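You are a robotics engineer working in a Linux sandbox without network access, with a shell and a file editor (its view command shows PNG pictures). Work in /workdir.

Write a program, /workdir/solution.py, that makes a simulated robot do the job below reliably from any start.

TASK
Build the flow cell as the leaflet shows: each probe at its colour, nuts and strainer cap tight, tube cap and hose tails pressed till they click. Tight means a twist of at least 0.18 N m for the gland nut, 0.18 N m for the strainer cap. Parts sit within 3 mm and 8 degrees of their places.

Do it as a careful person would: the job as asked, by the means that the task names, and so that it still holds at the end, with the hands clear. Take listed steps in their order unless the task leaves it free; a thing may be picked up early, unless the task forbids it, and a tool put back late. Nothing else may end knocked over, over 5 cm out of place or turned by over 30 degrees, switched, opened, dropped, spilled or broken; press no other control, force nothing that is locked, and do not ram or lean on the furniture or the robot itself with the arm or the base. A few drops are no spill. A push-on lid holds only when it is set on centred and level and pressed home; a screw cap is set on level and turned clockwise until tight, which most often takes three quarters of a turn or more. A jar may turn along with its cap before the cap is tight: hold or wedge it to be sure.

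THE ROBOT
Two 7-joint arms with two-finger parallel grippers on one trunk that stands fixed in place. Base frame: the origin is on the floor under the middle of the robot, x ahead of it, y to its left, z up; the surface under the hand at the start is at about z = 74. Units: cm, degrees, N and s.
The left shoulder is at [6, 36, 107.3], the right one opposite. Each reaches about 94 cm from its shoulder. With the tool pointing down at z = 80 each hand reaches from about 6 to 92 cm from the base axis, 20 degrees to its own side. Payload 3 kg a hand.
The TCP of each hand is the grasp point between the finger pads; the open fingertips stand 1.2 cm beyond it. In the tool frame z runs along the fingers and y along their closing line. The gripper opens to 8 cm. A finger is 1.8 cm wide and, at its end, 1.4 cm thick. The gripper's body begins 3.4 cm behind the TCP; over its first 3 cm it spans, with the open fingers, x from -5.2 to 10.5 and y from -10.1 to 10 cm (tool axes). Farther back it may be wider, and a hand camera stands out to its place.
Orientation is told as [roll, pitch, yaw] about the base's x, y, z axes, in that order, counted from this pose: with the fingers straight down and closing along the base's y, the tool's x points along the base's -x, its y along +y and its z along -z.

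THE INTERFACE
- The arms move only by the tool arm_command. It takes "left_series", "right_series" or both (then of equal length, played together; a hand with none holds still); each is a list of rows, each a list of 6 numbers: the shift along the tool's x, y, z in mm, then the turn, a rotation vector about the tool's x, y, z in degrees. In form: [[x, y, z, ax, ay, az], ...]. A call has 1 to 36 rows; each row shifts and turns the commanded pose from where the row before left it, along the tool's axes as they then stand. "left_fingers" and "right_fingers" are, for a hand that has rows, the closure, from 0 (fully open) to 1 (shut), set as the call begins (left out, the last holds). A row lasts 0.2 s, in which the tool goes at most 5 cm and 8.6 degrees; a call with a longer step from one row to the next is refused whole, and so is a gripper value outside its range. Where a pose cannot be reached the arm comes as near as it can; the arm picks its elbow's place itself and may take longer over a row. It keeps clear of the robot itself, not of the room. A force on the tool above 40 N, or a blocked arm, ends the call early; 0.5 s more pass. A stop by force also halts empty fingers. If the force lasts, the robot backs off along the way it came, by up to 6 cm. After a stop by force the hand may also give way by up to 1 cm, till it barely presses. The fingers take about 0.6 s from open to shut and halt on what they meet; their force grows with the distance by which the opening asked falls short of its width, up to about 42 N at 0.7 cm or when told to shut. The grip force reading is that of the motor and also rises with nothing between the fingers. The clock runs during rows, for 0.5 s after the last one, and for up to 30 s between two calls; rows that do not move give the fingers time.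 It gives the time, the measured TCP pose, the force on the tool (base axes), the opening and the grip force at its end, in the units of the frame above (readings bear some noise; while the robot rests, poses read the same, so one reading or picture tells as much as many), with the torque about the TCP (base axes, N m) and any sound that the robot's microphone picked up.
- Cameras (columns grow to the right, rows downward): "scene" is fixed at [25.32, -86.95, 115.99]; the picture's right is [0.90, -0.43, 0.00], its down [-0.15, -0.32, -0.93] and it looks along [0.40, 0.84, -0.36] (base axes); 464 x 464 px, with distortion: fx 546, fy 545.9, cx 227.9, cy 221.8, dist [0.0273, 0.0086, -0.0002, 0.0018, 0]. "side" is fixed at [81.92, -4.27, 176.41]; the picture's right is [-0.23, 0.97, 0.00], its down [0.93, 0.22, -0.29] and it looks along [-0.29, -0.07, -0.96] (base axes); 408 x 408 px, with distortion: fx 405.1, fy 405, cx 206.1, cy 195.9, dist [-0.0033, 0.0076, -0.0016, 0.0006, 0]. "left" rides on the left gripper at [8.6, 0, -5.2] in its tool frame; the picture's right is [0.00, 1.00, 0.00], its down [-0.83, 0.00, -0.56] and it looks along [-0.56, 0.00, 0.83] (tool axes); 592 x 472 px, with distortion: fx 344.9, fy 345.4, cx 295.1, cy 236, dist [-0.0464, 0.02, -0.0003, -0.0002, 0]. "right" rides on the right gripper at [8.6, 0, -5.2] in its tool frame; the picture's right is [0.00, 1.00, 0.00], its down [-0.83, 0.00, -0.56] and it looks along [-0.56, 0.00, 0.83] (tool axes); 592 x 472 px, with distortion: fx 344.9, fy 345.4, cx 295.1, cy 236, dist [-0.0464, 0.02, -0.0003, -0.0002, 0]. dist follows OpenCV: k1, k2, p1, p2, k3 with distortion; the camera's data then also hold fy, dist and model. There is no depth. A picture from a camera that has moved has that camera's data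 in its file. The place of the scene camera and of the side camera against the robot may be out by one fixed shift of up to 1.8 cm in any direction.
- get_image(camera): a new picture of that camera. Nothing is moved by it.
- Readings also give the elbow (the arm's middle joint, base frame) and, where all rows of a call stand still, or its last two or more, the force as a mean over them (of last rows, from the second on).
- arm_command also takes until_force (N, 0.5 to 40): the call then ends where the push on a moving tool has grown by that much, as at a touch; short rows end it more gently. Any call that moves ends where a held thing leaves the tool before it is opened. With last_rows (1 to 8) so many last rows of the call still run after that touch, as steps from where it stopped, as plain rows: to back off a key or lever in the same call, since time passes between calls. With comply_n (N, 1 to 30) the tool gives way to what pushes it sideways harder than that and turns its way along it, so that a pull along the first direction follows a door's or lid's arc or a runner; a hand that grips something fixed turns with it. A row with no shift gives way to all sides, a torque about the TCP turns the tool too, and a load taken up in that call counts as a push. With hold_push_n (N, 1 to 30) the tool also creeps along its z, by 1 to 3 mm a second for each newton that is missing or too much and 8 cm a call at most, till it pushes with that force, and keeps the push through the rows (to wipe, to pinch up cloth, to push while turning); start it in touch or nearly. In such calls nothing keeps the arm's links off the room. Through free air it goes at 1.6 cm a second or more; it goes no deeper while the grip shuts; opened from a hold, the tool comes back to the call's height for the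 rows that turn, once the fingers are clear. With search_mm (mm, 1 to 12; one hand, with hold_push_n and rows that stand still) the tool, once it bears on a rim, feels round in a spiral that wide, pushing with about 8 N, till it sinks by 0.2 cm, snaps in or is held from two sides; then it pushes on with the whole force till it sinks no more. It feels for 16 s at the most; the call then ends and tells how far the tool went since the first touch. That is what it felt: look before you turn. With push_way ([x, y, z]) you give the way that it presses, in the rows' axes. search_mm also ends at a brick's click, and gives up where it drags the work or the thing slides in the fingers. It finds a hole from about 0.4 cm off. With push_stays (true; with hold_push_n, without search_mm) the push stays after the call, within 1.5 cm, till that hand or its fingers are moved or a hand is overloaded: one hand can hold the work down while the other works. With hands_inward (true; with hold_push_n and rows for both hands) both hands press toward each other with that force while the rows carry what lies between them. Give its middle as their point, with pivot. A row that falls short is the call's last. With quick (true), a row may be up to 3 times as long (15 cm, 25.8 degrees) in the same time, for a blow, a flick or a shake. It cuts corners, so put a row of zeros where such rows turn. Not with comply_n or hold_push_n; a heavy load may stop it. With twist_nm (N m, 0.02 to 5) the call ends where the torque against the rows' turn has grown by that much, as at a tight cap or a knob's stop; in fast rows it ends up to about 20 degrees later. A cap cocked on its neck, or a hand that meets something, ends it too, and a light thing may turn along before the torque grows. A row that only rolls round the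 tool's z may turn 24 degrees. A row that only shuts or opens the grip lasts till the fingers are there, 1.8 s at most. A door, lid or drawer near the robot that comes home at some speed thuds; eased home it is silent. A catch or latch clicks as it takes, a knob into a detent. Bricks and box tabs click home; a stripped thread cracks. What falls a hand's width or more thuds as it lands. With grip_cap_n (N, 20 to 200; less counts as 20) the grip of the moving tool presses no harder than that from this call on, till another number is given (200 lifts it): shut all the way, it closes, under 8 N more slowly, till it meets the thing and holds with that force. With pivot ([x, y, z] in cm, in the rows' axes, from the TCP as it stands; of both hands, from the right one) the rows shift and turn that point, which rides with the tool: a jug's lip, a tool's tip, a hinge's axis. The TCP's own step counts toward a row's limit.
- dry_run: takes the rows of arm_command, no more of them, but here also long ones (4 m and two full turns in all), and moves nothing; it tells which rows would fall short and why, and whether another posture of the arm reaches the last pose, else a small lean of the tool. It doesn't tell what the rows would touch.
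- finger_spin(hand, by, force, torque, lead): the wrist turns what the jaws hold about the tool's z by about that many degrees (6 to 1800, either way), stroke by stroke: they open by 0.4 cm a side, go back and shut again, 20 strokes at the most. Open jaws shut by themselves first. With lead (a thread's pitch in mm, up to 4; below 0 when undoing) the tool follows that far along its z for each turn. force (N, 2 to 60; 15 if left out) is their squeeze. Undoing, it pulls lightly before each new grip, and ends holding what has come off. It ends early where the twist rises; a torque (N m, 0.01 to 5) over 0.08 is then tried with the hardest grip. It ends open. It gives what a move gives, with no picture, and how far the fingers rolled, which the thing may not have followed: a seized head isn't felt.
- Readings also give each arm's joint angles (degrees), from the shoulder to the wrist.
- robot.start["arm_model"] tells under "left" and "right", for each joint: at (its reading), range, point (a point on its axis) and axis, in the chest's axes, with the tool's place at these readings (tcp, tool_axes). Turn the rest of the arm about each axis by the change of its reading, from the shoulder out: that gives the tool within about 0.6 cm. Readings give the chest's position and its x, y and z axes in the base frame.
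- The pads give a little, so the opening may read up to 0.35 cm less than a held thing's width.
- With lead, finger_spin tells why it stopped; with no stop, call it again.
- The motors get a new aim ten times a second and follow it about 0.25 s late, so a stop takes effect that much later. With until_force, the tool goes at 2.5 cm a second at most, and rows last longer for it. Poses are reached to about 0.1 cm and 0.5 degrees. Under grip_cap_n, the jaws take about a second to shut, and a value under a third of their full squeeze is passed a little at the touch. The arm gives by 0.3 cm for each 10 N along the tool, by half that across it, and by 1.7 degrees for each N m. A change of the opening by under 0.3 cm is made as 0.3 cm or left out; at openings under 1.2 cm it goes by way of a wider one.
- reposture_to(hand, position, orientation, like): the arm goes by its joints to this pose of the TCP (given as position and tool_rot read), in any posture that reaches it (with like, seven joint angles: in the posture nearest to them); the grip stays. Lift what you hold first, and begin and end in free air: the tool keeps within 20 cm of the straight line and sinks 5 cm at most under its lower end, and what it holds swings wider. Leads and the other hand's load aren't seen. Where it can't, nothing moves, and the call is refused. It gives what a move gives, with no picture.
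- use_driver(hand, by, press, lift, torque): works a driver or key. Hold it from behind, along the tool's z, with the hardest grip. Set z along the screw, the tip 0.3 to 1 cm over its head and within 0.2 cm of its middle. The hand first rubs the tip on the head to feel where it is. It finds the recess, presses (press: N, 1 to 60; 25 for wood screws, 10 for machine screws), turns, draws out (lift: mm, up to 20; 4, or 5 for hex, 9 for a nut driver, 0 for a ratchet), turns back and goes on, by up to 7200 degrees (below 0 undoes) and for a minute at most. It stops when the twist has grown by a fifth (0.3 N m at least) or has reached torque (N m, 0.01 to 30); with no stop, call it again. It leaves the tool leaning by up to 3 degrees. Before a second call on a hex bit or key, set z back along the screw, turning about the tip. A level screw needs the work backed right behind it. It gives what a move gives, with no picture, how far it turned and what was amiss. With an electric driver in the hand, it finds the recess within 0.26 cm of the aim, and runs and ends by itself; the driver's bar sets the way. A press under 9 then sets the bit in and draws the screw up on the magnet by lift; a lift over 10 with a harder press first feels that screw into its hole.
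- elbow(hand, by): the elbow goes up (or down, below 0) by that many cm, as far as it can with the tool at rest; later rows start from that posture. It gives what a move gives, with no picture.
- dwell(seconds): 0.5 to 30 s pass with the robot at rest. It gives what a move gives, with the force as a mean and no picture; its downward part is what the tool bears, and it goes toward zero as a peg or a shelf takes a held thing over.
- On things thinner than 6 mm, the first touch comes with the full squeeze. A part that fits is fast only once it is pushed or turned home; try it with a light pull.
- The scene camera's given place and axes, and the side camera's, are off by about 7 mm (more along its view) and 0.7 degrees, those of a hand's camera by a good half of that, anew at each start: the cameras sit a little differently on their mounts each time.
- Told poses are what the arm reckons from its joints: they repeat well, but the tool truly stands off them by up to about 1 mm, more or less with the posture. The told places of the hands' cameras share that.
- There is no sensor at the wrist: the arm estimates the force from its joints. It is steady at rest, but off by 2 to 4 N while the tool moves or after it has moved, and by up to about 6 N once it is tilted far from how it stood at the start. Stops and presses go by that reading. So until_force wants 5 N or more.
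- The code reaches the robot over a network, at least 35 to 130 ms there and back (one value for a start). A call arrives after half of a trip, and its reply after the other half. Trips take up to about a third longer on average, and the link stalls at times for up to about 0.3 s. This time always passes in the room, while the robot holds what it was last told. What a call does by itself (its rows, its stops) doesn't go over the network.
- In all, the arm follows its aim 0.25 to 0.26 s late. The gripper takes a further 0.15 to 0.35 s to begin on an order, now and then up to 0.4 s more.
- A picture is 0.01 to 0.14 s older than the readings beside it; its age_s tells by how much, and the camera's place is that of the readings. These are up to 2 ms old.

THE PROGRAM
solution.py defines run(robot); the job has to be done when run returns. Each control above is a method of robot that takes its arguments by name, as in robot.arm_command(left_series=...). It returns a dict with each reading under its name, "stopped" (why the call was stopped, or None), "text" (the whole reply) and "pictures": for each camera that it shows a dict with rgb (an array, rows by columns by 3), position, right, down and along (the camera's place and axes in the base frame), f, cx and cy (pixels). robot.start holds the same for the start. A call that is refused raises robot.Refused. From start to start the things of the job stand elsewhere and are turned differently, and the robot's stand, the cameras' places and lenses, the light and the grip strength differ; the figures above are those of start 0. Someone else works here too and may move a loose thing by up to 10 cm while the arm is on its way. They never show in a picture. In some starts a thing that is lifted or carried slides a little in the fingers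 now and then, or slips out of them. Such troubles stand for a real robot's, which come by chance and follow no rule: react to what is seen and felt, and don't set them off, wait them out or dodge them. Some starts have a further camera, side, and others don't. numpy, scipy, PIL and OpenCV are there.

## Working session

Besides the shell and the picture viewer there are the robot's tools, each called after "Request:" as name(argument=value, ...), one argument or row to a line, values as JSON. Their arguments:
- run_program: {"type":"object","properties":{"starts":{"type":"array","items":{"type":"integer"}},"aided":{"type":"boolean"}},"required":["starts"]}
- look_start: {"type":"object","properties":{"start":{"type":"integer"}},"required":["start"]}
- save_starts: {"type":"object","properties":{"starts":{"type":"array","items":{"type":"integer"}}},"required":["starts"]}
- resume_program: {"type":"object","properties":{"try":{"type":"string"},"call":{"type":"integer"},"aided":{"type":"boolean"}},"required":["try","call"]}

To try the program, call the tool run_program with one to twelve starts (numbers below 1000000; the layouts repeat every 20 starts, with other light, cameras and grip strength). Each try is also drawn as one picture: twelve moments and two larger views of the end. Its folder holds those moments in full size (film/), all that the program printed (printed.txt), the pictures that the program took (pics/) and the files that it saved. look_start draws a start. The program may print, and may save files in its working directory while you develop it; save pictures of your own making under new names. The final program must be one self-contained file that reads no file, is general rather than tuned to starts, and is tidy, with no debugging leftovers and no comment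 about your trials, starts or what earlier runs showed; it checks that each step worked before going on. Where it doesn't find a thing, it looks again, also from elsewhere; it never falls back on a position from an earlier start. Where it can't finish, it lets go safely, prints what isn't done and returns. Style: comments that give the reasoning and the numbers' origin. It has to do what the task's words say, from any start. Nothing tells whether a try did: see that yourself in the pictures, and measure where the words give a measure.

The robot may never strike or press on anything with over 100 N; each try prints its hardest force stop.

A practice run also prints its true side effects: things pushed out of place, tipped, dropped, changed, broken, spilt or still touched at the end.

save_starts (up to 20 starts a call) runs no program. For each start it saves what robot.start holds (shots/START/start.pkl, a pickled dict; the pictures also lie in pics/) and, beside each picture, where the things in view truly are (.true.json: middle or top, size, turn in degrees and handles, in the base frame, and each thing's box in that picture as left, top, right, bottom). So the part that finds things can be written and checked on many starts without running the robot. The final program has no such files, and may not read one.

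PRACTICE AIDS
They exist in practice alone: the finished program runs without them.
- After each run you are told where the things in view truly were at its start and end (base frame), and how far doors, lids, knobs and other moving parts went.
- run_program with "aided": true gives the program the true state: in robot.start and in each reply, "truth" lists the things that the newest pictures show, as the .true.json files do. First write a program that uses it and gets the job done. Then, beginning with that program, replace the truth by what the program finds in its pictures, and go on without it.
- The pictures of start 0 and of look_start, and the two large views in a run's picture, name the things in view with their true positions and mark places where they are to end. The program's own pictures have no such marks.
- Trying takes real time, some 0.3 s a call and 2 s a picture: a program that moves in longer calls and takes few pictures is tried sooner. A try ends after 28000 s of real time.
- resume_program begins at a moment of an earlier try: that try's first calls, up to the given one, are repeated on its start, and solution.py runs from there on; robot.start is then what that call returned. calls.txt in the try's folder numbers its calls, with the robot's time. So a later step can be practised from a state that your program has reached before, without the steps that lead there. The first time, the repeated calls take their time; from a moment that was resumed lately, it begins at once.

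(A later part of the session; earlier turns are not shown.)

```bash
cd /workdir; cat src/30_bench.py src/40_parts.py
```

```text
# ------------------------------------------------- block, trays and leaflet

# The block's frame: x runs toward the OUT end, z is the base frame's.
PLATE = np.array([14.48, 5.98, 75.48])
BAR = (-14.1, -1.4, PLATE[2]), (14.1, 3.4, 78.5)
# Middle of each opening's rim, its bore's radius and its outer radius.
PORTS = {
    "strainer": ((-12, 1, 79.6), 0.95, 1.35), "sight": ((12, 1, 78.78), 1.05, 1.35),
    0: ((-6, 1, 79.8), 0.89, 1.25), 1: ((0, 1, 79.8), 0.89, 1.25), 2: ((6, 1, 79.8), 0.89, 1.25),
    "in": ((-12, -4, 77.2), 0.53, 0.98), "out": ((12, -4, 77.2), 0.53, 0.98),
}
BLOCK_LEVELS = (PLATE[2], 77.2, 78.5, 79.8)     # on which a fallen part may come to lie
LABELS = [np.array([x, -0.855, 78.5]) for x in (-6, 0, 6)]


@lru_cache(None)
def block_edges(step):
    """Edges of the block, and for each the way in which its face falls off, if any."""
    bar = joined(rectangle(np.array([0, 1, 78.5]), 14.1, 2.4, 1, step))
    plate = joined(rectangle(PLATE[2] * Z, *PLATE[:2], -1, step))
    marks = [side for label in LABELS for side in rectangle(label, 1.795, 0.445, -1, step)]
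    for x in (-8.8, 8.8):
        marks += rectangle(np.array([x, -4, PLATE[2]]), 1.205, 0.555, 1, step)
    marks = joined(marks + [ring(centre, bore, -1, step / 2) for centre, bore, _ in PORTS.values()])
    return (*joined([bar, plate, marks]), np.vstack([-bar[2], plate[2], 0 * marks[2]]))


def block_outline(eye, step=0.5):
    points, tangents, brighter, falls = block_edges(step)
    # An edge above a wall that faces the eye has too little contrast.
    keep = ((eye - points) * falls).sum(1) <= 0
    keep &= box_entry(eye, points, *BAR) > 0.995
    for (x, y, top), _, outer in PORTS.values():
        keep &= drum_entry(eye - (x, y, 0), points - (x, y, 0), TABLE, top, outer) > 0.995
    return [("light", points[keep], edge_normals(eye, points, tangents, brighter)[keep])]


def find_block(views):
    """(x, y, yaw) of the block, anywhere on the bench between the trays."""
    return search_bench(views, lambda eye: block_outline(eye, 1.5), (46, 78), (-26, 26), (-180, 177))


def label_colours(views, block):
    """The colour of the label at each of the three probe ports."""
    names = ("blue", "yellow", "red")
    votes = np.zeros((3, 3))
    for view in views:
        for port, label in enumerate(LABELS):
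            colour = view.colour(moved(block, label + grid(spaced(-1.6, 1.6, 0.2), (-0.3, 0.3), [0])))
            if colour is not None:
                votes[port] += [MARKS[name] @ colour / colour.mean() for name in names]
    order = max(permutations(range(3)), key=lambda order: votes[range(3), order].sum())
    return [names[k] for k in order]


def pad_outline(eye, gap):
    """The borders of the black finger pads, in the tool frame."""
    pieces = []
    for side in (1, -1):
        inner, face, heel = (side * (gap / 2 + y) for y in (0.2, 0.94, 0.8))
        pieces += [straight((0.92, face, -0.55), (0.92, face, 0.87), side * Y, 0.1),
                   straight((0.92, inner, 0.92), (0.92, face, 0.92), Z, 0.1),
                   straight((-0.65, heel, -0.65), (0.82, heel, -0.65), side * Y, 0.1),
                   straight((-0.75, inner, -0.65), (-0.75, heel, -0.65), -X, 0.1)]
    points, tangents, brighter = joined(pieces)
    return [("light", points, edge_normals(eye, points, tangents, brighter))]


def calibrate(views, block):
    """The camera's true mount, and the fit of the block (x, y, yaw, z) that goes with it.

    Seen from several sides the block fixes the mount's tilt and its place across the tool;
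    the finger pads tie the camera to the very fingers that will hold the parts. The mount
    is off by millimetres, which is up to 25 pixels at the pads: hence the wide first rounds.
    """
    def mount(v):
        return TOLD_MOUNT @ frame(v[4:7], turn(v[7:10]))

    blocks = [(view, block_outline, lambda v, t=view.tool: inverse(t @ mount(v)) @ flat(*v[:4]), True)
              for view in views]
    pads = [(view, lambda eye, gap=view.gap: pad_outline(eye, gap), lambda v: inverse(mount(v)), False)
            for view in views]
    leeway = [2, 2, 3, 0.1, 0.5, 0.5, 0.5, 0.7, 0.7, 0.7]
    fit = fit_edges(blocks, [*block, 0, 0, 0, 0, 0, 0, 0], leeway, (14, 12, 10, 8, 6, 4, 3))
    fit = fit_edges(blocks + pads, fit.values, leeway, (12, 9, 6, 4, 3, 2, 2))
    return mount(fit.values), fit


def spot_block(cameras):
    """The block's rough place, from a list of pictures for each camera that is not calibrated yet.

    Such cameras may disagree by over 1 cm. So each picture proposes a place by itself,
    and the one is taken that suits them all best once their mounts are set free.
    """
    guesses = [find_block([view]).values for views in cameras for view in views]
    fits = max(([calibrate(views, guess)[1] for views in cameras] for guess in guesses),
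               key=lambda fits: sum(fit.evidence for fit in fits))
    return max(fits, key=lambda fit: fit.evidence).values[:3]


# A tray's frame lies in its middle; holders are (x, y, top, bore, outer radius).
TRAY = np.array([10.25, 11.75, 75.1])
TRAY_FLOOR = 74.5
HOLDERS = {
    "left": [(6.6, y, 76.4, 0.7, 1.0) for y in (-7, 0, 7)],
    "right": [(6.6, 0, 76.0, 1.08, 1.35), (-6.6, 7, 75.5, 0.55, 0.85),
              (-6.6, 0, 75.5, 0.55, 0.85), (-6.6, -7, 74.9, 0.63, 0.9)],
}


def tray_outline(eye, side):
    """The dark tray against the table: the foot of its near walls, the rim of its far ones."""
    points, tangents, brighter = joined(rectangle(0 * Z, *TRAY[:2], -1, 1.0))
    points[:, 2] = np.where(((eye - points) * brighter).sum(1) > 0, TABLE + 0.2, TRAY[2] - 0.1)
    rings = [ring((x, y, top), bore, -1) for x, y, top, bore, _ in HOLDERS[side] if x < 0]
    points, tangents, brighter = joined([(points, tangents, brighter), *rings])
    return [("light", points, edge_normals(eye, points, tangents, brighter))]


def find_tray(views, side):
    return search_bench(views, lambda eye: tray_outline(eye, side), (48, 76),
                        sorted(SIDE[side] * np.array([10, 55])), (-30, 30))


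# The leaflet leans back; its frame lies in the middle of its lower edge, x away from the robot.
LEAFLET_HALF = 21.0
LEAFLET_UP = 29.7 * np.array([np.cos(np.radians(60)), 0, np.sin(np.radians(60))])
LEAFLET = np.array([(0, k * LEAFLET_HALF, TABLE + 0.55) + up * LEAFLET_UP for k in (1, -1) for up in (0, 1)])


def leaflet_outline(eye):
    left, left_top, right, right_top = LEAFLET
    points, tangents, brighter = joined([
        straight(left, right, LEAFLET_UP, 1.0), straight(left, left_top, -Y, 1.0),
        straight(right, right_top, Y, 1.0)])
    return [("light", points, edge_normals(eye, points, tangents, brighter))]


def find_leaflet(views):
    return search_bench(views, leaflet_outline, (70, 94), (-26, 26), (-24, 24))


# ------------------------------------------------------------------- parts

@dataclass(frozen=True)
class Kind:
    """A round part. Heights count from its foot, which is the end that goes in first."""
    name: str
    mark: str
    drums: tuple          # (from, to, radius, mark) of each cylinder that it is made of
    bores: tuple          # radii of the openings in its foot and its top
    tips: float           # how far down it the fingertips may go, so that it can still be seated
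    across: float = 0.0   # where it is held crosswise, so that the other hand can take its top
    alike: bool = False   # whether its ends are alike

    @property
    def length(self):
        return max(drum[1] for drum in self.drums)

    @property
    def radius(self):
        return max(drum[2] for drum in self.drums)

    @property
    def stubby(self):
        """Stubby parts stand safely on either end."""
        return self.length < 3.5 * self.radius

    def outline(self, eye):
        """Its silhouette, and the opening that faces the eye."""
        groups = {}
        for low, high, radius, mark in self.drums:
            pieces = [ring(height * Z, radius, 1, 0.2) for height in (low, high)]
            aside = np.degrees(np.arccos(min(1, radius / max(norm(eye[:2]), 1e-6))))
            for out in (turn(Z, bearing(eye) + aside)[:, 0], turn(Z, bearing(eye) - aside)[:, 0]):
                pieces.append(straight(radius * out + low * Z, radius * out + high * Z, -out, 0.2))
            groups.setdefault(mark, []).extend(pieces)
        outline = []
        for mark, pieces in groups.items():
            points, tangents, inward = joined(pieces)
            normals = edge_normals(eye, points, tangents, inward)
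            # On the silhouette, the mark is seen just to one side of the point and not to the other.
            own = np.array([drum[3] == mark for drum in self.drums] + [False])
            sides = [own[self.first_drum(eye, points + k * 0.03 * normals)] for k in (1, -1)]
            keep = sides[0] != sides[1]
            if mark:
                outline.append((mark, points[keep], (normals * np.where(sides[0], 1, -1)[:, None])[keep]))
        for height, bore, out in zip((0, self.length), self.bores, (-Z, Z)):
            if bore and angle_between(eye - height * Z, out) < 72:
                points, tangents, brighter = ring(height * Z, bore, -1, 0.2)
                outline.append(("light", points, edge_normals(eye, points, tangents, brighter)))
        return outline

    def first_drum(self, eye, points):
        """Which drum the sight line through each point meets first; -1 for none."""
        entries = np.array([drum_entry(eye, points, *drum[:3]) for drum in self.drums])
        return np.where(np.isfinite(entries.min(0)), entries.argmin(0), -1)

    def skin(self, mark=None, swell=0.0, step=0.3):
        """Points all over it, or over the drums with this mark."""
        return np.vstack([ring(height * Z, radius + swell, 1, step)[0]
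                          for low, high, radius, drum_mark in self.drums if mark in (None, drum_mark)
                          for height in spaced(low - swell, high + swell, step)])


def probe(colour):
    """A black shaft with a steel band, then a flange and a body in its colour, then a steel plug."""
    shaft = (0, 0.2, 0.42, "dark"), (0.2, 0.45, 0.6, "dark"), (0.45, 0.95, 0.6, ""), (0.95, 4.3, 0.6, "dark")
    head = (4.3, 4.55, 1.0, colour), (4.55, 8.2, 0.75, colour), (8.2, 8.9, 0.5, "")
    return Kind(colour + " probe", colour, shaft + head, (0, 0), 5.8, 3.0)


SEAL = Kind("seal", "orange", ((0, 1.6, 0.85, "orange"),), (0.66, 0.66), 0.77, alike=True)
PROBES = {colour: probe(colour) for colour in ("blue", "yellow", "red")}
NUT = Kind("nut", "dark", ((0, 2.6, 1.6, "dark"),), (1.3, 0.82), 1.45)
SCREEN = Kind("screen", "either", ((0, 5.4, 0.9, "either"),), (0.73, 0.73), 4.0, 2.3, alike=True)
CAP = Kind("strainer cap", "green", ((0, 3.07, 1.7, "green"), (3.07, 3.2, 1.57, "green")), (1.42, 0), 2.1)
TUBE = Kind("sight tube", "cyan",
            ((0, 0.15, 0.85, "either"), (0.15, 2.6, 1.0, "either"), (2.6, 9.6, 1.0, "cyan")), (0, 0), 7.3, 4.8)
FLOAT = Kind("float", "purple", ((0, 1.8, 0.45, "purple"), (0.12, 1.68, 0.55, "purple")), (0, 0), 0.85, alike=True)
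LID = Kind("tube cap", "light", ((0, 1.38, 1.35, "light"), (1.38, 1.5, 1.23, "light")), (1.03, 0), 0.35)
TAIL = Kind("hose tail", "brass",
            ((0, 1.15, 0.5, "brass"), (1.15, 2.3, 0.9, "brass"), (2.3, 4.4, 0.45, "brass")), (0, 0), 2.6, 1.45)
# A lying screen's own edges are faint; what shows is a bright ridge that fades toward them.
RIDGE = Kind("ridge", "light", ((0, 5.4, 0.55, "light"),), (0, 0), 0)
DELICATE = (SEAL, SCREEN, FLOAT)     # gripped with the least force
KINDS = (*PROBES.values(), SEAL, CAP, FLOAT, TAIL, TUBE, NUT, LID, SCREEN)


@dataclass(eq=False)
class Part:
    kind: Kind
    pose: np.ndarray
    fit: Fit = None
    sunk: float = -1.0    # below this height on it, it is hidden inside a port

    @property
    def axis(self):
        return self.pose[:3, 2]

    def at(self, height):
        return self.pose[:3, 3] + height * self.axis

    @property
    def middle(self):
        return self.at(self.kind.length / 2)

    @property
    def upright(self):
        return self.axis[2] > 0.97

    @property
    def lying(self):
        """Or leaning by over 14 degrees."""
        return abs(self.axis[2]) < 0.97

    def skin(self, *args):
        points = self.kind.skin(*args)
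        return moved(self.pose, points[points[:, 2] > self.sunk])

    def outline(self, eye):
        return [(mark, points[points[:, 2] > self.sunk], normals[points[:, 2] > self.sunk])
                for mark, points, normals in self.kind.outline(eye)]

    def placed(self, pose, fit=None):
        return Part(self.kind, pose, fit, self.sunk)

    def carried(self, by):
        return self.placed(by @ self.pose, self.fit)

    def turned(self, axes):
        return self.carried(frame(self.middle, axes) @ frame(-self.middle))

    def reversed(self):
        return self.placed(along(self.at(self.kind.length), -self.axis), self.fit)


def refit(views, part, leeway, spans, pivot=None):
    """The part fitted anew; leeway is for shifts (base axes) and tilts about a height on it."""
    pivot = part.kind.length / 2 if pivot is None else pivot
    level = along(part.at(pivot), part.axis)

    def pose_of(v):
        return shifted(level, v[:3]) @ frame(axes=turn((v[3], v[4], 0))) @ frame(-pivot * Z)

    fit = fit_pose(views, part.outline, pose_of, np.zeros(5), leeway, spans)
    return part.placed(pose_of(fit.values), fit)


def overlap(views, part):
    """How well a coloured part's silhouette and the patch of its colour agree, from 0 to 1.

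    Edges alone can be matched by a wrong pose. Colour that lies over 0.6 cm outside is not
    counted, as it may be a neighbour's; nor is a margin of one pixel, nor an opening.
    """
    kind, agreeing, wrong = part.kind, 0, 0
    if kind.mark not in SATURATION or kind is TUBE:
        return 1.0
    for view in views:
        inner, outer, ignored = (np.zeros_like(view.free) for _ in range(3))
        for low, high, radius, mark in kind.drums:
            if high > part.sunk:
                ends = [max(low, part.sunk), high]
                view.paint(inner if mark == kind.mark else ignored, moved(part.pose, rims(ends, radius)), 1)
                view.paint(outer, moved(part.pose, rims(np.add(ends, (-0.6, 0.6)), radius + 0.6)), 1)
        for height, bore, out in zip((0, kind.length), kind.bores, (-1, 1)):
            if bore and (view.eye - part.at(height)) @ part.axis * out > 0:
                view.paint(ignored, moved(part.pose, rims([height], bore)), 1)
        ignored |= cv2.morphologyEx(inner, cv2.MORPH_GRADIENT, np.ones((3, 3), np.uint8))
        tint = view.tinted(kind.mark) * (outer > ignored)
        agreeing += np.sum(tint[inner > 0] > 0)
        wrong += np.sum(tint[inner > 0] < 0) + np.sum(tint[inner == 0] > 0)
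    return agreeing / max(agreeing + wrong, 1)


def merit(views, part):
    """What speaks for a fitted pose. The glints on a hose tail make false edges, so its colour counts too."""
    return part.fit.evidence - (2 * part.fit.seen * (1 - overlap(views, part)) if part.kind is TAIL else 0)


def plainest(views, parts):
    """The first of these fitted poses, unless a later one is clearly better."""
    best = parts[0]
    for other in parts[1:]:
        if merit(views, other) > merit(views, best) + 0.1 * best.fit.seen:
            best = other
    return best


def looks_right(view, part):
    """Whether the part's own colour shows where it should; None if that is out of view."""
    kind = part.kind
    own, around = part.skin(kind.mark, -0.2), [ring(part.middle, kind.radius + 1.5, 1)[0]]
    low, high = (0, 0.75) if kind is NUT else (1.05, 9)
    # The screen is as grey as the bench: upright it shows a black bore, lying a bright ridge.
    if kind is SCREEN and part.lying:
        own = np.array([part.at(height) for height in spaced(0.8, 4.6, 0.2)])
        aside = 0.85 * unit(np.cross(part.axis, part.middle - view.eye))
        around, low = [own + aside, own - aside], 1.12
    elif kind is SCREEN:
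        own, low, high = ring(part.middle + kind.length / 2 * Z, 0.35, 1)[0], 0, 0.55
    own, *around = (view.colour(points) for points in (own, *around))
    if own is None or any(colour is None for colour in around):
        return None
    tint = own / (own.mean() + 3) - own.mean() / (own.mean() + 3)
    if kind.mark in SATURATION:
        nearest = max(SATURATION, key=lambda mark: MARKS[mark] @ tint)
        return nearest == kind.mark and 0.5 < norm(tint) / SATURATION[kind.mark] < 2
    return (norm(tint) < (0.09 if low else 0.25)
            and all(low < own.mean() / colour.mean() < high for colour in around))


def plausible(views, part):
    votes = {view: vote for view in views if (vote := looks_right(view, part)) is not None}
    right = [view for view in votes if votes[view]]
    return part.fit.share > 0.42 and len(right) >= max(1, len(votes) / 2) and overlap(right, part) > 0.5


def best_shift(views, part, shifts, blur):
    """The best edge agreement of a loose part at any of these shifts, and the part there."""
    scores = sweep(views, part.outline, part.pose, shifts, blur)
    if part.kind is SCREEN and part.lying:
        scores += sweep(views, RIDGE.outline, part.pose, shifts, blur)
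    return scores.max(), part.carried(frame(shifts[scores.argmax()]))


def propped(views, part):
    """The part tilted and shifted step by step, for as long as its edges then agree better."""
    shifts, step, score = grid(*[spaced(-0.6, 0.6, 0.2)] * 3), min(15, 70 / part.kind.length), -np.inf
    for _ in range(8):
        ways = (0 * Z, *(way * part.pose[:3, k] for k in (0, 1) for way in (step, -step)))
        better, nudged = max((best_shift(views, part.turned(turn(way)), shifts, 0.2) for way in ways), key=first)
        if better <= score:
            break
        score, part = better, nudged
    return max((refit(views, way, (0.3, 0.3, 0.3, 9, 9), (5, 3, 2)) for way in (part, part.reversed())),
               key=partial(merit, views))


def rest_axes(kind):
    """The ways in which a part can rest: upright, upside down, or lying in any direction."""
    headings = np.arange(0, 180 if kind.alike and kind.stubby else 360, 20 if kind.stubby else 10)
    return np.array([Z, *[-Z] * (kind.stubby and not kind.alike), *(turn(Z, h)[:, 0] for h in headings)])


def best_rest(views, kind, floor_at, middle_for, axes):
    """The resting pose that best explains the pictures; middle_for(axis) says where to try."""
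    shifts = grid(spaced(-1.5, 1.5, 0.15), spaced(-1.5, 1.5, 0.15), [0])
    scores, tried = zip(*(best_shift(views, Part(kind, along(middle_for(axis) - kind.length / 2 * axis, axis)),
                                     shifts, 0.11) for axis in axes))
    # Lying poses that differ by over 40 degrees are tried, and the best also end for end.
    scores = np.where(abs(axes[:, 2]) < 0.5, scores, -np.inf)
    opposed = np.where(axes @ axes[scores.argmax()] < -0.7, scores, -np.inf)
    lying = peaks(scores, axes, 3, 0.7) + peaks(opposed, axes, 1, 1)
    fitted = []
    for part in (part for k, part in enumerate(tried) if k in lying or not part.lying):
        for _ in range(2):
            lowest = part.middle[2] - (kind.radius if part.lying else kind.length / 2)
            part = Part(kind, raised(part.pose, floor_at(part.middle) - lowest))
            leeway = (0.3, 0.3, 0.25, 2 if kind.stubby else 9, 9) if part.lying else (0.3, 0.3, 0.1, 1, 1)
            part = refit(views, part, leeway, (5, 3, 2))
        fitted.append(part)
    fitted.sort(key=partial(merit, views), reverse=True)
    found = [part for part in fitted if plausible(views, part)][:1]
    # A poor match may mean that it leans on something; it takes two pictures to tell that.
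    if len(views) > 1 and len(axes) > 1 and not (found and found[0].fit.share > 0.6):
        leaning = (propped(views, part) for part in fitted[:3]
                   if part.fit.share > 0.2 and any(looks_right(view, part) for view in views))
        found += [part for part in leaning if part.fit.share > 0.5 and plausible(views, part)
                  and TABLE - 0.3 < part.skin()[:, 2].min() < max(map(floor_at, part.skin()[::9])) + 1.5]
    return plainest(views, found) if found else None


def telltales(view, kind):
    """Masks of what could belong to such a part, each with the height on it of the patch's middle."""
    scale = view.scale
    smooth = cv2.GaussianBlur(view.rgb, (0, 0), 2.2 if kind is TUBE else 1.1)
    light = smooth.mean(2)

    def opened(image, width):
        disc = cv2.getStructuringElement(cv2.MORPH_ELLIPSE, (max(2, int(width * scale)),) * 2)
        return cv2.morphologyEx(np.float32(image), cv2.MORPH_OPEN, disc)

    if kind.mark in SATURATION:
        amount = smooth @ MARKS[kind.mark]
        mask = ((amount > 0.5 * SATURATION[kind.mark] * (light + 6))
                & (amount > 0.96 * np.linalg.norm(smooth - light[..., None], axis=2)))
        heights = [height for drum in kind.drums if drum[3] == kind.mark for height in drum[:2]]
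        return [(opened(mask, 0.6 if kind is TUBE else 0.2), (min(heights) + max(heights)) / 2)]
    # Grey parts are told by their contrast to the median over some 10 cm round them.
    small = np.clip(cv2.resize(light, None, fx=0.25, fy=0.25), 0, 255).astype(np.uint8)
    ground = cv2.resize(cv2.medianBlur(small, int(scale * 1.3) * 2 + 1), view.size)
    if kind is SCREEN:
        ridges, half = np.uint8(opened(light > 1.2 * opened(light, 1.8), 0.4)), int(1.7 * scale)
        offsets = grid(*[range(-half, half + 1)] * 2).reshape(2 * half + 1, -1, 2)
        lines = [np.uint8((abs(offsets @ turn(Z, heading)[0, :2]) < 0.6) & (np.linalg.norm(offsets, axis=2) <= half))
                 for heading in range(0, 180, 8)]
        straight_ridges = np.max([cv2.morphologyEx(ridges, cv2.MORPH_OPEN, line) for line in lines], axis=0)
        return [(opened(light < 0.5 * ground, 0.5), kind.length), (straight_ridges, kind.length / 2)]
    mask = opened(light < 0.7 * ground, 1.5) if kind is NUT else opened(light > 1.1 * ground, 1.0)
    return [(mask, kind.length / 2)]


def patch_middles(view, mask):
    _, _, stats, middles = cv2.connectedComponentsWithStats(np.uint8(mask))
    areas = stats[1:, cv2.CC_STAT_AREA] / view.scale ** 2
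    return [middles[1 + k] for k in np.argsort(-areas) if 0.25 < areas[k] < 60]


def showing(views, place):
    """The three nearest views of a place; from beyond 50 cm the parts are too small."""
    near = [view for view in views if view.sees(place[None])[0] and norm(view.eye - place) < 50]
    return sorted(near, key=lambda view: norm(view.eye - place))[:3]


def find_parts(views, wanted, bench, known=(), on_block=False):
    """Loose parts other than the known ones; wanted tells how many of each kind there can be."""
    areas = {view: bench.open_area(view, on_block) for view in views}
    found = []

    def explain(part):
        for view, area in areas.items():
            view.paint(area, part.skin(None, 0.15), 0)

    def rest_under(view, pixel, kind, height):
        def middle_for(axis, level):
            above = {1: height, -1: kind.length - height}.get(round(axis[2]), kind.radius)
            floor = level or bench.floor_at(view.at_height(pixel, TABLE + 0.3 + above))
            return view.at_height(pixel, floor + above) + (kind.length / 2 - height) * axis

        # On the block, the line of sight may meet any of its levels.
        levels = [level for level in BLOCK_LEVELS if on_block and any(
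            abs(bench.floor_at(middle_for(axis, level)) - level) < 0.3 for axis in (X, -X, Y, -Y, Z))]
        near = showing(views, middle_for(Z, None)) or [view]
        # Only an upright screen shows its bore, and in a single picture much else looks like one that lies.
        sole = kind is SCREEN and len(near) < 2
        axes = rest_axes(kind)[:1 if sole or height == kind.length else None]
        rests = (best_rest(near, kind, bench.floor_at, partial(middle_for, level=level), axes)
                 for level in (None, *levels))
        return max((part for part in rests if part and part.fit.share > 0.55 * sole),
                   key=partial(merit, near), default=None)

    for part in known:
        explain(part)
    for kind in (kind for kind in KINDS if wanted.get(kind)):
        candidates = []
        masks = [(view, *telltale) for view in views for telltale in telltales(view, kind)]
        for view, mask, height in sorted(masks, key=lambda entry: -entry[2]):
            if sum(part.fit.share > 0.6 and part.upright for part in candidates) >= wanted[kind]:
                break
            tried = []
            # Patches are taken anew after each find, so that touching parts come apart.
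            while fresh := [pixel for pixel in patch_middles(view, mask * areas[view])
                            if all(norm(pixel - old) > 6 for old in tried)
                            and bench.covers(view.at_height(pixel, TABLE + 1))]:
                tried.append(fresh[0])
                if part := rest_under(view, fresh[0], kind, height):
                    candidates.append(part)
                    explain(part)
        kept = []
        for part in sorted(candidates, key=lambda part: -part.fit.evidence):
            if all(norm(part.middle - other.middle) > 0.7 * (kind.radius + other.kind.radius)
                   for other in (*known, *found, *kept)):
                kept.append(part)
        found += kept[:wanted[kind]]
    return found
```

```bash
cd /workdir; cat src/45_close.py src/50_map.py src/60_arm.py
```

```text
def relocate(views, part, floor_at):
    """A loose part measured from close by, or None if it is no longer there."""
    kind, shifts = part.kind, grid(spaced(-1.2, 1.2, 0.1), spaced(-1.2, 1.2, 0.1), [0])
    tried = [best_shift(views, part.turned(turn(Z, heading)), shifts, 0.08)
             for heading in ((0, -10, 10, -20, 20) if part.lying else (0,))]
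    leeway = (0.3, 0.3, 0.12, 4, 4) if part.lying else (0.3, 0.3, 0.05, 1, 1)
    again = refit(views, max(tried, key=first)[1], leeway, (6, 4, 3, 2))
    found = [again] if plausible(views, again) else []

    def middle_for(axis):
        return np.append(part.middle[:2], floor_at(part.middle) + (kind.length / 2 if axis[2] else kind.radius))

    # From afar, the way in which a part lies may have been mistaken.
    if part.lying or not found or overlap(views, again) < 0.9:
        found += filter(None, [best_rest(views, kind, floor_at, middle_for, rest_axes(kind))])
    return plainest(views, found) if found else None


def refit_held(view, held):
    """A part measured in the fingers, in the tool frame; as it was, if the picture does not show it well.

    The pads leave it free only to slide and to swing in their own plane. A slide along the
    line of sight hardly shows in one picture, so it is taken to slide the way it hangs.
    """
    kind, down = held.kind, -view.tool[2, :3]
    pivot = held.at(np.clip((0.5 * Z - held.at(0)) @ held.axis, 0, kind.length))
    # The pads shade the part's sides, so edges within 0.25 of them are left out.
    narrow = copy(view)
    narrow.gap -= 0.5
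    narrow.set_mount(view.mount)

    def slid(part, v):
        shift = v[0] * down + v[1] * np.cross(Y, down) + v[2] * Y
        return view.tool @ frame(pivot + shift, turn(Y, v[3])) @ frame(-pivot) @ part.pose

    def outline(eye):
        # Against the bench the white cap may be the darker of the two.
        return [("either" if kind is LID else mark, *edge) for mark, *edge in held.outline(eye)]

    def fitted(part, swing, slide):
        leeway = (0.3, 0.02, 0.02, 1) if kind.stubby else (0.3, 0.03 + 0.1 * abs(held.axis[0]), 0.02, 3)
        fit = fit_pose([narrow], outline, partial(slid, part), (slide, 0, 0, swing), leeway, (6, 4, 3, 2))
        return part.placed(slid(part, fit.values), fit)

    def likely(part, swings, count):
        slides = spaced(-0.8, 2.0, 0.05)
        places = grid(swings, slides)
        scores = np.hstack([sweep([narrow], outline, slid(part, (0, 0, 0, swing)), -slides[:, None] * Z, 0.06)
                            for swing in swings])
        return [fitted(part, *places[k]) for k in peaks(scores, places * (0.03, 1), count, 0.4)]

    best = plainest([view], [fitted(held, 0, 0), *likely(held, [0], 2)])
    # A swing shows only faintly: it takes a bright colour to tell it, and a clearly better match.
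    if kind in (SEAL, TAIL) and (agreement := overlap([view], best)) < 0.93:
        swung = [part for way in ((held, held.reversed()) if kind is TAIL else (held,))
                 for part in likely(way, spaced(-45, 45, 15 if kind.stubby else 5), 6)
                 if part.fit.share > 0.35 and overlap([view], part) > max(0.85, agreement + 0.06)]
        best = max([best, *swung], key=partial(merit, [view]))
    return best.carried(inverse(view.tool)) if best.fit.share > 0.35 and overlap([view], best) > 0.7 else held


def find_in_port(views, part, depth):
    """A part at its place in a port, or up to depth above it; None if it is not there."""
    shifts = grid([0], [0], spaced(-0.2, depth, 0.1))
    scores = sweep(views, part.outline, part.pose, shifts, 0.08)
    fits = [refit(views, part.placed(raised(part.pose, rise)), (0.04, 0.04, 0.3, 1.5, 1.5), (6, 4, 3, 2))
            for rise in (0, shifts[scores.argmax(), 2])]
    # One that seems to be deeper than it can go is leaning away from the camera.
    fits = [fit for fit in fits if plausible(views, fit) and fit.middle[2] > part.middle[2] - 0.25]
    # A hose tail that lies across its socket has edges much like those of one that stands in it.
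    fits = [fit for fit in fits if fit.kind is not TAIL or overlap(views, fit) > 0.85]
    return max(fits, key=partial(merit, views), default=None)


def refit_block(views, block, near):
    """The block fitted to its edges within 9 cm of a place on it, where the camera errs alike."""
    def outline(eye):
        (mark, points, normals), = block_outline(eye, 0.3)
        keep = np.linalg.norm(points - near, axis=1) < 9
        return [(mark, points[keep], normals[keep])]

    def pose_of(v):
        return block @ frame(near) @ flat(*v) @ frame(-np.array(near))

    fit = fit_pose(views, outline, pose_of, np.zeros(3), (0.3, 0.3, 0.4), (10, 6, 4, 3, 2))
    return pose_of(fit.values), fit


# ------------------------------------------------------- what is on the bench

def corners(low, high):
    return grid(*zip(low, high)).astype(float)


def prism(pose, x, y, half_x, half_y, top, radius=0.0):
    """An obstacle: a rounded rectangle, solid from its top down.

    A hand that is clear of such shapes can always rise straight up and come straight down.
    """
    return (*moved(pose, (x, y, 0))[:2], *pose[:2, 0], half_x, half_y, radius, top)


def part_prisms(part):
    level, steep = norm(part.axis[:2]), abs(part.axis[2])
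    prisms = []
    for low, high, radius, _ in part.kind.drums:
        pose = flat(*part.at((low + high) / 2)[:2], bearing(part.axis))
        half, top = level * (high - low) / 2, max(part.at(low)[2], part.at(high)[2]) + level * radius
        prisms.append(prism(pose, 0, 0, half, 0, top, radius) if steep > 0.7
                      else prism(pose, 0, 0, half + steep * radius, radius, top))
    return prisms


def distances(points, prisms):
    """How far each point lies beside each prism."""
    x, y, cos, sin, half_x, half_y, radius, _ = prisms.T
    x, y = points[:, :1] - x, points[:, 1:2] - y
    return np.maximum(np.hypot(np.maximum(abs(x * cos + y * sin) - half_x, 0),
                               np.maximum(abs(y * cos - x * sin) - half_y, 0)) - radius, 0)


def room(points, margins, prisms):
    """The least clearance of the points, in units of their margins (sideways, upward)."""
    middle = points.mean(0, keepdims=True)
    prisms = prisms[(distances(middle, prisms)[0] < np.linalg.norm((points - middle)[:, :2], axis=1).max() + 3)
                    & (prisms[:, -1] > points[:, 2].min() - 1.5)]
    above = np.maximum(points[:, 2:] - prisms[:, -1], 0)
    return float(np.hypot(distances(points, prisms) / margins[0], above / margins[1]).min(initial=3.0))


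@dataclass
class Bench:
    block: np.ndarray = None
    leaflet: np.ndarray = None
    trays: dict = field(default_factory=dict)
    loose: list = field(default_factory=list)
    fitted: dict = field(default_factory=dict)     # the part in each seat

    @staticmethod
    def covers(point):
        return 36 < point[0] < 92 and abs(point[1]) < 72

    def floor_at(self, point):
        """The height of whatever a part would rest on here."""
        x, y, _ = moved(inverse(self.block), point)
        for (*centre, top), _, outer in PORTS.values():
            if norm(np.subtract(centre, (x, y))) < outer + 0.4:
                return top
        if abs(x) < PLATE[0] and abs(y) < PLATE[1]:
            return BAR[1][2] if BAR[0][1] < y < BAR[1][1] else PLATE[2]
        on_tray = any((abs(moved(inverse(tray), point)[:2]) < TRAY[:2]).all() for tray in self.trays.values())
        return TRAY_FLOOR if on_tray else TABLE

    def open_area(self, view, on_block=False):
        """Where a picture can show a loose part: the leaflet and the labels have parts' colours."""
        area = view.free.copy()
        behind = LEAFLET[[1, 3]] * (1, 1, 0) + TABLE * Z
        view.paint(area, moved(self.leaflet, np.vstack([LEAFLET, behind])), 0)
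        if not on_block:
            view.paint(area, moved(self.block, corners((*-PLATE[:2], TABLE), PLATE)), 0)
            view.paint(area, moved(self.block, corners(BAR[0], (*BAR[1][:2], 79.8))), 0)
        for part in self.fitted.values():
            view.paint(area, part.skin(None, 0.2), 0)
        return area

    def move_block(self, pose):
        self.fitted = {seat: part.carried(pose @ inverse(self.block)) for seat, part in self.fitted.items()}
        self.block = pose

    def forget(self, part):
        same = [other for other in self.loose if other.kind is part.kind]
        nearest = min(same, key=lambda other: norm(other.middle - part.middle))
        self.loose.remove(nearest)
        return nearest

    def without(self, part):
        return replace(self, loose=[other for other in self.loose if other is not part])

    def obstacles(self):
        prisms = [prism(np.eye(4), 0, 0, 200, 200, TABLE)]
        if self.block is not None:
            prisms += [prism(self.block, 0, 0, *PLATE), prism(self.block, 0, 1, 14.1, 2.4, BAR[1][2])]
            prisms += [prism(self.block, x, y, 0, 0, top, outer) for (x, y, top), _, outer in PORTS.values()]
            for x in (-12, 12):     # a hose socket has a pedestal, and a duct to the bar
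                prisms += [prism(self.block, x, -4, 1.35, 1.35, 76), prism(self.block, x, -2.2, 1, 0.8, 77.2)]
        if self.leaflet is not None:
            # A stair covers the slope; its steps are finer at the foot, where parts may roll.
            stair = np.linspace(0, 1, 13)[:, None] ** 1.5 * LEAFLET_UP
            for low, high in zip(stair, stair[1:]):
                prisms.append(prism(self.leaflet, low[0] + 8, 0, 8.1, LEAFLET_HALF + 0.5, LEAFLET[0, 2] + high[2]))
        for side, tray in self.trays.items():
            prisms.append(prism(tray, 0, 0, *TRAY[:2], TRAY_FLOOR))
            for k in (1, -1):
                prisms += [prism(tray, k * (TRAY[0] - 0.15), 0, 0.15, *TRAY[1:]),
                           prism(tray, 0, k * (TRAY[1] - 0.15), TRAY[0], 0.15, TRAY[2])]
            prisms += [prism(tray, x, y, 0, 0, top, outer) for x, y, top, _, outer in HOLDERS[side]]
        for part in (*self.loose, *self.fitted.values()):
            prisms += part_prisms(part)
        return np.float32(prisms)


# ------------------------------------------------------------ hands and arms

CARRY = 87.3          # whatever travels stays above this: the finished cell is 86 high
GIVE = 0.015          # cm by which the arm yields sideways to a newton
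# An arm waits far enough out that joint 2 is well off zero; there, joints 1 and 3 would line up.
HOME, HOME_JOINTS = np.array([63, 57, 98]), [-20, 15, 0, 113, 0, 52, -20]


@lru_cache(4096)
def tool_axes(yaw, lean):
    """The fingers always close along a level line. A positive lean raises the camera's side."""
    return turn(Z, yaw) @ turn(Y, lean) @ FINGERS_DOWN


def yaw_and_lean(tool):
    return np.degrees([np.arctan2(-tool[0, 1], tool[1, 1]), np.arctan2(tool[2, 0], -tool[2, 2])])


def overhang(lean):
    """How far the lowest corner of a finger (1.2 long, 1.8 wide) is below the TCP."""
    return 1.2 * np.cos(np.radians(lean)) + 0.9 * abs(np.sin(np.radians(lean)))


def shell(low, high, step):
    """Points on the faces of a box."""
    points = grid(*(spaced(a, b, step) for a, b in zip(low, high)))
    return points[((points == low) | (points == high)).any(1)]


def hand_body():
    """The hand without its fingers, in the tool frame; the housing thickens toward the wrist."""
    housing = shell((-2.1, -10.2, -10), (2.1, 10.2, -3.4), 1.05)
    housing[:, 0] *= 1 + 0.08 * (-3.4 - housing[:, 2])
    wrist = [ring(z * Z, 4.6, 1, 1.5)[0] for z in spaced(-26, -10, 2)]
    return np.vstack([housing, *wrist,
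                      shell((-5.2, -1.6, -8), (-2.7, 1.6, -4), 0.8),        # box opposite the camera
                      shell((7.5, -1.7, -8), (10.9, 1.7, -4.6), 0.85),      # camera
                      shell((2.5, -1.2, -9.5), (7.5, 1.2, -7.3), 1.2)])     # its strut


HAND_BODY = hand_body()
WRIST_BALL = 6.5 * unit(shell((-1, -1, -1), (1, 1, 1), 0.4))


@lru_cache(64)
def finger_points(gap):
    """A finger is 1.45 thick at its tip and 3 at its root."""
    finger = shell((-0.9, 0, -3.3), (0.9, 1.45, 1.2), 0.45)
    finger[:, 1] = gap / 2 + finger[:, 1] * (1 + 0.24 * (1.2 - finger[:, 2]))
    return np.vstack([finger, finger * (1, -1, 1)])


def endwise(held):
    """Whether the pads bear on a held part's ends; otherwise they bear on its sides."""
    return abs(held.axis[1]) > 0.7


def contact(held, margin=0.0):
    """The width of a held part between the pads, and the length along which they touch it."""
    if endwise(held):
        return held.kind.length, 2 * held.kind.drums[0][2]
    heights = np.arange(0.025, held.kind.length, 0.05)
    x, _, z = (held.at(0) + heights[:, None] * held.axis).T
    heights = heights[(abs(x) < 0.9 + margin) & (z > -0.65 - margin) & (z < 1.2 + margin)]
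    radii = np.array([max(radius for low, high, radius, _ in held.kind.drums if low <= height <= high)
                      for height in heights] + [0])
    return 2 * radii.max(), 0.05 * np.sum(radii[:-1] == radii.max())


def viewpoint(point, distance, yaw, lean):
    """The tool pose that has a point at this distance, a little above the picture's middle."""
    axes = tool_axes(yaw, lean)
    return frame(point - axes @ moved(TOLD_MOUNT, distance * unit((0, -0.1, 1))), axes)


class Arm:
    """One arm: its readings, its motions and its camera."""

    def __init__(self, robot, name, readings):
        self.robot, self.name, self.side, self.readings = robot, name, SIDE[name], readings
        self.shoulder = np.array([6, 36 * self.side, 107.3])
        self.home = frame(HOME * (1, self.side, 1), tool_axes(0, 0))
        self.mount = TOLD_MOUNT
        self.offset = np.zeros(3)    # makes both arms agree on where the block is
        self.bias = np.zeros(3)      # of the position reading against the camera's exact place
        self.aim = self.pose         # the commanded pose, to which all rows are added
        self.held = None             # the part in the fingers, in the tool frame
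        self.held_gap = 0.0
        self.setbacks = 0            # how many steps have failed since it was gripped
        self.heard = ""
        self.mishaps = []            # poses in which something went wrong
        self.wound_up = False        # a joint has run into its limit

    def read(self, what):
        return np.array(self.readings[f"{self.name}_{what}"], float)

    @property
    def pose(self):
        axes = Rotation.from_euler("xyz", self.read("tool_rot"), degrees=True).as_matrix() @ FINGERS_DOWN
        return frame(self.read("position") - self.bias + self.offset, axes)

    @property
    def gap(self):
        return float(self.read("finger_gap"))

    @property
    def parked(self):
        return norm((self.aim - self.home)[:3, 3]) < 2

    def posture(self, tool):
        """With the elbow up: the wrist centre, its distance from the shoulder, its roll and its bend.

        From arm_model: upper arm 32.7, forearm 39.3; the wrist centre lies 20.7 behind the TCP
        and 8.8 to the side of the tool's axis from which the forearm comes.
        """
        pointing = tool[:3, 2]
        hub = wrist = tool[:3, 3] - 20.7 * pointing
        for _ in range(3):
            span = norm(wrist - self.shoulder)
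            line = (wrist - self.shoulder) / span
            droop = np.arccos(min(1, (39.3 ** 2 + span ** 2 - 32.7 ** 2) / (2 * 39.3 * span)))
            forearm = np.cos(droop) * line - np.sin(droop) * unit(Z - line[2] * line)
            out = unit(forearm - (forearm @ pointing) * pointing)
            wrist = hub - 8.8 * out
        roll = np.degrees(np.arctan2(-out @ tool[:3, 1], -out @ tool[:3, 0]))
        bend = angle_between(forearm, pointing) * np.sign(out[:2] @ line[:2])
        return wrist, norm(wrist - self.shoulder), wrapped(self.side * roll + 45) - 45, bend

    def strain(self, tool):
        """What a pose costs the arm; infinite if it, or the way down to it, is out of reach.

        The arm is straight at 72; joint 7 rolls from -209 to 119; a nearly straight wrist
        makes the joints whirl; and the other hand waits beyond y = 30. A pose like one
        that has failed costs more, so that the next attempt is made another way.
        """
        cost = 1.5 * sum(norm((tool - pose)[:2, 3]) < 3 and norm((tool - pose)[:3, :3]) < 0.8
                         for pose in self.mishaps)
        for pose in (tool, raised(tool, max(0, 95 - tool[2, 3]))):
            _, span, roll, bend = self.posture(pose)
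            if span > 70.7 or bend < 14 or not -195 < roll < 105 or self.side * pose[1, 3] < -30:
                return np.inf
            cost += max(0, span - 66) / 8 + max(0, 30 - bend) / 24 + abs(roll + 20) / 400
        return cost + 0.5 * self.parked

    def within_reach(self, tool):
        """The pose, drawn toward the shoulder as far as need be."""
        while self.posture(tool)[1] > 70.7:
            tool = shifted(tool, unit((self.shoulder - tool[:3, 3]) * (1, 1, 0)))
        return tool

    def in_passing(self, tool):
        """A pose on the way, set more upright where the wrist would be nearly straight."""
        yaw, lean = yaw_and_lean(tool)
        while self.posture(tool)[3] < 40 and abs(lean) > 3:
            lean *= 0.85
            tool = frame(tool[:3, 3], tool_axes(yaw, lean))
        return self.within_reach(tool)

    def unwrapped_yaw(self, tool):
        """The tool's yaw counted so that going from one to another keeps joint 7 in its range."""
        yaw = yaw_and_lean(tool)[0]
        about = bearing(tool[:3, 3] - self.shoulder) + self.side * self.posture(tool)[2]
        return about + wrapped(yaw - about)

    def send(self, rows, gap=None, **options):
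        """Plays rows; returns why they were stopped, if they were."""
        if gap is not None:
            options[f"{self.name}_fingers"] = float(np.clip(1 - gap / 8, 0, 1))
        for start in range(0, len(rows), 36):
            series = np.array(rows[start:start + 36], float).tolist()
            reply = self.robot.arm_command(**{f"{self.name}_series": series}, **options)
            self.readings.update(reply)
            self.heard += str(reply.get("heard", ""))
            stopped = reply["stopped"] or ("out of reach" if "out of reach" in reply["text"] else None)
            if stopped:
                self.aim = self.pose
                break
        if self.held and self.gap < self.held_gap - 0.45:
            name, self.held = self.held.kind.name, None
            raise Failed(f"the {name} slipped out of the {self.name} hand", near=self.aim[:3, 3])
        return stopped

    def follow(self, poses, step=4.6, still=0, **options):
        rows = []
        for pose in poses:
            shift = pose[:3, 3] - self.aim[:3, 3]
            spin = Rotation.from_matrix(self.aim[:3, :3].T @ pose[:3, :3]).as_rotvec(degrees=True)
            count = int(max(norm(shift) / step, norm(spin) / 8.5)) + 1
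            rows += [[*(10 * shift / count @ self.aim[:3, :3] @ turn(spin, k / count)), *spin / count]
                     for k in range(count)]
            self.aim = pose
        return self.send(rows + [[0] * 6] * still, **options)

    def go(self, *poses, **options):
        """A move through free air."""
        stopped = self.follow(poses, **options)
        if stopped == "out of reach":
            stopped = self.follow(poses[-1:], **options)
        if stopped == "out of reach":
            self.wound_up = True
            self.mishaps.append(poses[-1])
            raise Failed(f"the {self.name} hand does not reach its pose")
        if stopped:
            self.follow([], still=2)     # time for emptied fingers to shut, so that a slip shows
            raise Failed(f"the {self.name} hand was stopped on its way ({stopped})", near=self.aim[:3, 3])

    def lifted(self, tool, prisms):
        """The pose raised until the hand and its load are above all things and clear of the leaflet."""
        points = [HAND_BODY, finger_points(2.0)] + ([self.held.skin()] if self.held else [])
        points = moved(tool, np.vstack(points))
        rise = max(0, CARRY - points[:, 2].min())
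        while room(points + rise * Z, (1.5, 1.0), prisms) < 1:
            rise += 1
        return raised(tool, rise)

    def travel(self, goal, prisms, **options):
        """Straight up, over, and straight down; a goal close by is approached directly."""
        if self.wound_up:
            self.park(prisms)
        ends = [(*self.lifted(pose, prisms)[:3, 3], self.unwrapped_yaw(pose), yaw_and_lean(pose)[1])
                for pose in (self.aim, goal)]
        change = np.subtract(*ends)
        if norm(goal[:2, 3] - self.aim[:2, 3]) > 2 or norm(change[3:]) > 12:
            count = int(max(norm(change[:3]) / 4.2, norm(change[3:]) / 8.3)) + 2
            way = [self.lifted(frame(point[:3], tool_axes(*point[3:])), prisms)
                   for point in np.linspace(*ends, count)]
            way[1:-1] = [self.lifted(self.in_passing(pose), prisms) for pose in way[1:-1]]
            if way[0][2, 3] > self.aim[2, 3] + 0.3:
                self.go(way[0])
            if way[-1][2, 3] < goal[2, 3] + 0.3:
                return self.go(*way[1:-1], goal, **options)
            self.go(*way[1:], gap=options.get("gap"))
        return self.go(goal, **options)

    def park(self, prisms):
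        """Goes home, and there puts the elbow back up: the reach is reckoned for that posture."""
        if self.parked and not self.wound_up:
            return
        self.wound_up = False
        try:
            self.travel(self.home, prisms)
        except Failed:
            if not self.wound_up:
                raise
            # A move by the joints may sink 5 on its way.
            self.follow([raised(self.lifted(self.aim, prisms), 6)])
        if self.wound_up or abs(self.read("joint angles") - HOME_JOINTS).max() > 35:
            self.wound_up = False
            try:
                reply = self.robot.reposture_to(hand=self.name, position=self.home[:3, 3].tolist(),
                                                orientation=[0, 0, 0], like=HOME_JOINTS)
            except self.robot.Refused:
                reply = self.robot.elbow(hand=self.name, by=10)
            self.readings.update(reply)
            self.aim = self.pose

    def look(self):
        """A picture. Its camera's place has no noise, so it also tells where the tool really is."""
        picture = self.robot.get_image(camera=self.name)["pictures"][self.name]
        view = View(picture, self.mount, self.gap, self.offset)
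        self.bias = self.bias + 0.3 * (self.pose - view.tool)[:3, 3]
        self.aim = view.tool
        return view

    def grip(self, held):
        """Shuts the fingers; the opening tells whether the part is between them."""
        width = contact(held)[0]
        self.follow([], still=1, gap=0, grip_cap_n=20 if held.kind in DELICATE else 200)
        if self.gap > width + 0.2:
            self.follow([], still=3)
        # The pads give by up to 0.35.
        if not width - 0.35 < self.gap < width + 0.2:
            message = f"the fingers shut to {self.gap:.1f} cm, but the {held.kind.name} is {width:.1f} wide"
            self.release(max(width, self.gap) + 0.7)
            raise Failed(message, near=self.aim[:3, 3])
        self.held, self.held_gap, self.setbacks = held, self.gap, 0

    def release(self, gap):
        self.held = None
        self.follow([], still=1, gap=gap)

    def lower(self, goal, step, force=8):
        """A guarded move; returns how far short of the goal a touch ended it."""
        self.follow([goal], step, until_force=force)
        return norm((self.aim - goal)[:3, 3])

    def feel_in(self):
        """Lets a part that bears on a rim feel its way into the opening."""
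        self.follow([], still=3, hold_push_n=10, search_mm=3, push_way=(-self.aim[2, :3]).tolist())
        self.aim = self.pose

    def press(self):
        """Pushes down, some 4 N more at each step, until it clicks or nears the 40 N limit.

        The arm bends outward under the load. That would jam the part, so each step also
        gives way to the sideways force.
        """
        unloaded = self.read("ft_force")
        for _ in range(16):
            force = self.read("ft_force") - unloaded
            if self.clicked or force[2] > 33:
                break
            if self.follow([shifted(self.aim, GIVE * force * (1, 1, 0) - 0.2 * Z)], still=1):
                break
        self.follow([self.pose], still=1)

    @property
    def clicked(self):
        return "snap" in self.heard or "click" in self.heard

    def roll(self, degrees, step=24, lead=0.0, **options):
        """Rolls the tool, clockwise if positive, and advances it by lead for each turn."""
        count = int(abs(degrees) / step) + 1
        advance = lead * degrees / 360
        self.aim = self.aim @ frame(advance * Z, turn(Z, degrees))
        return self.send([[0, 0, 10 * advance / count, 0, 0, degrees / count]] * count, **options)
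```

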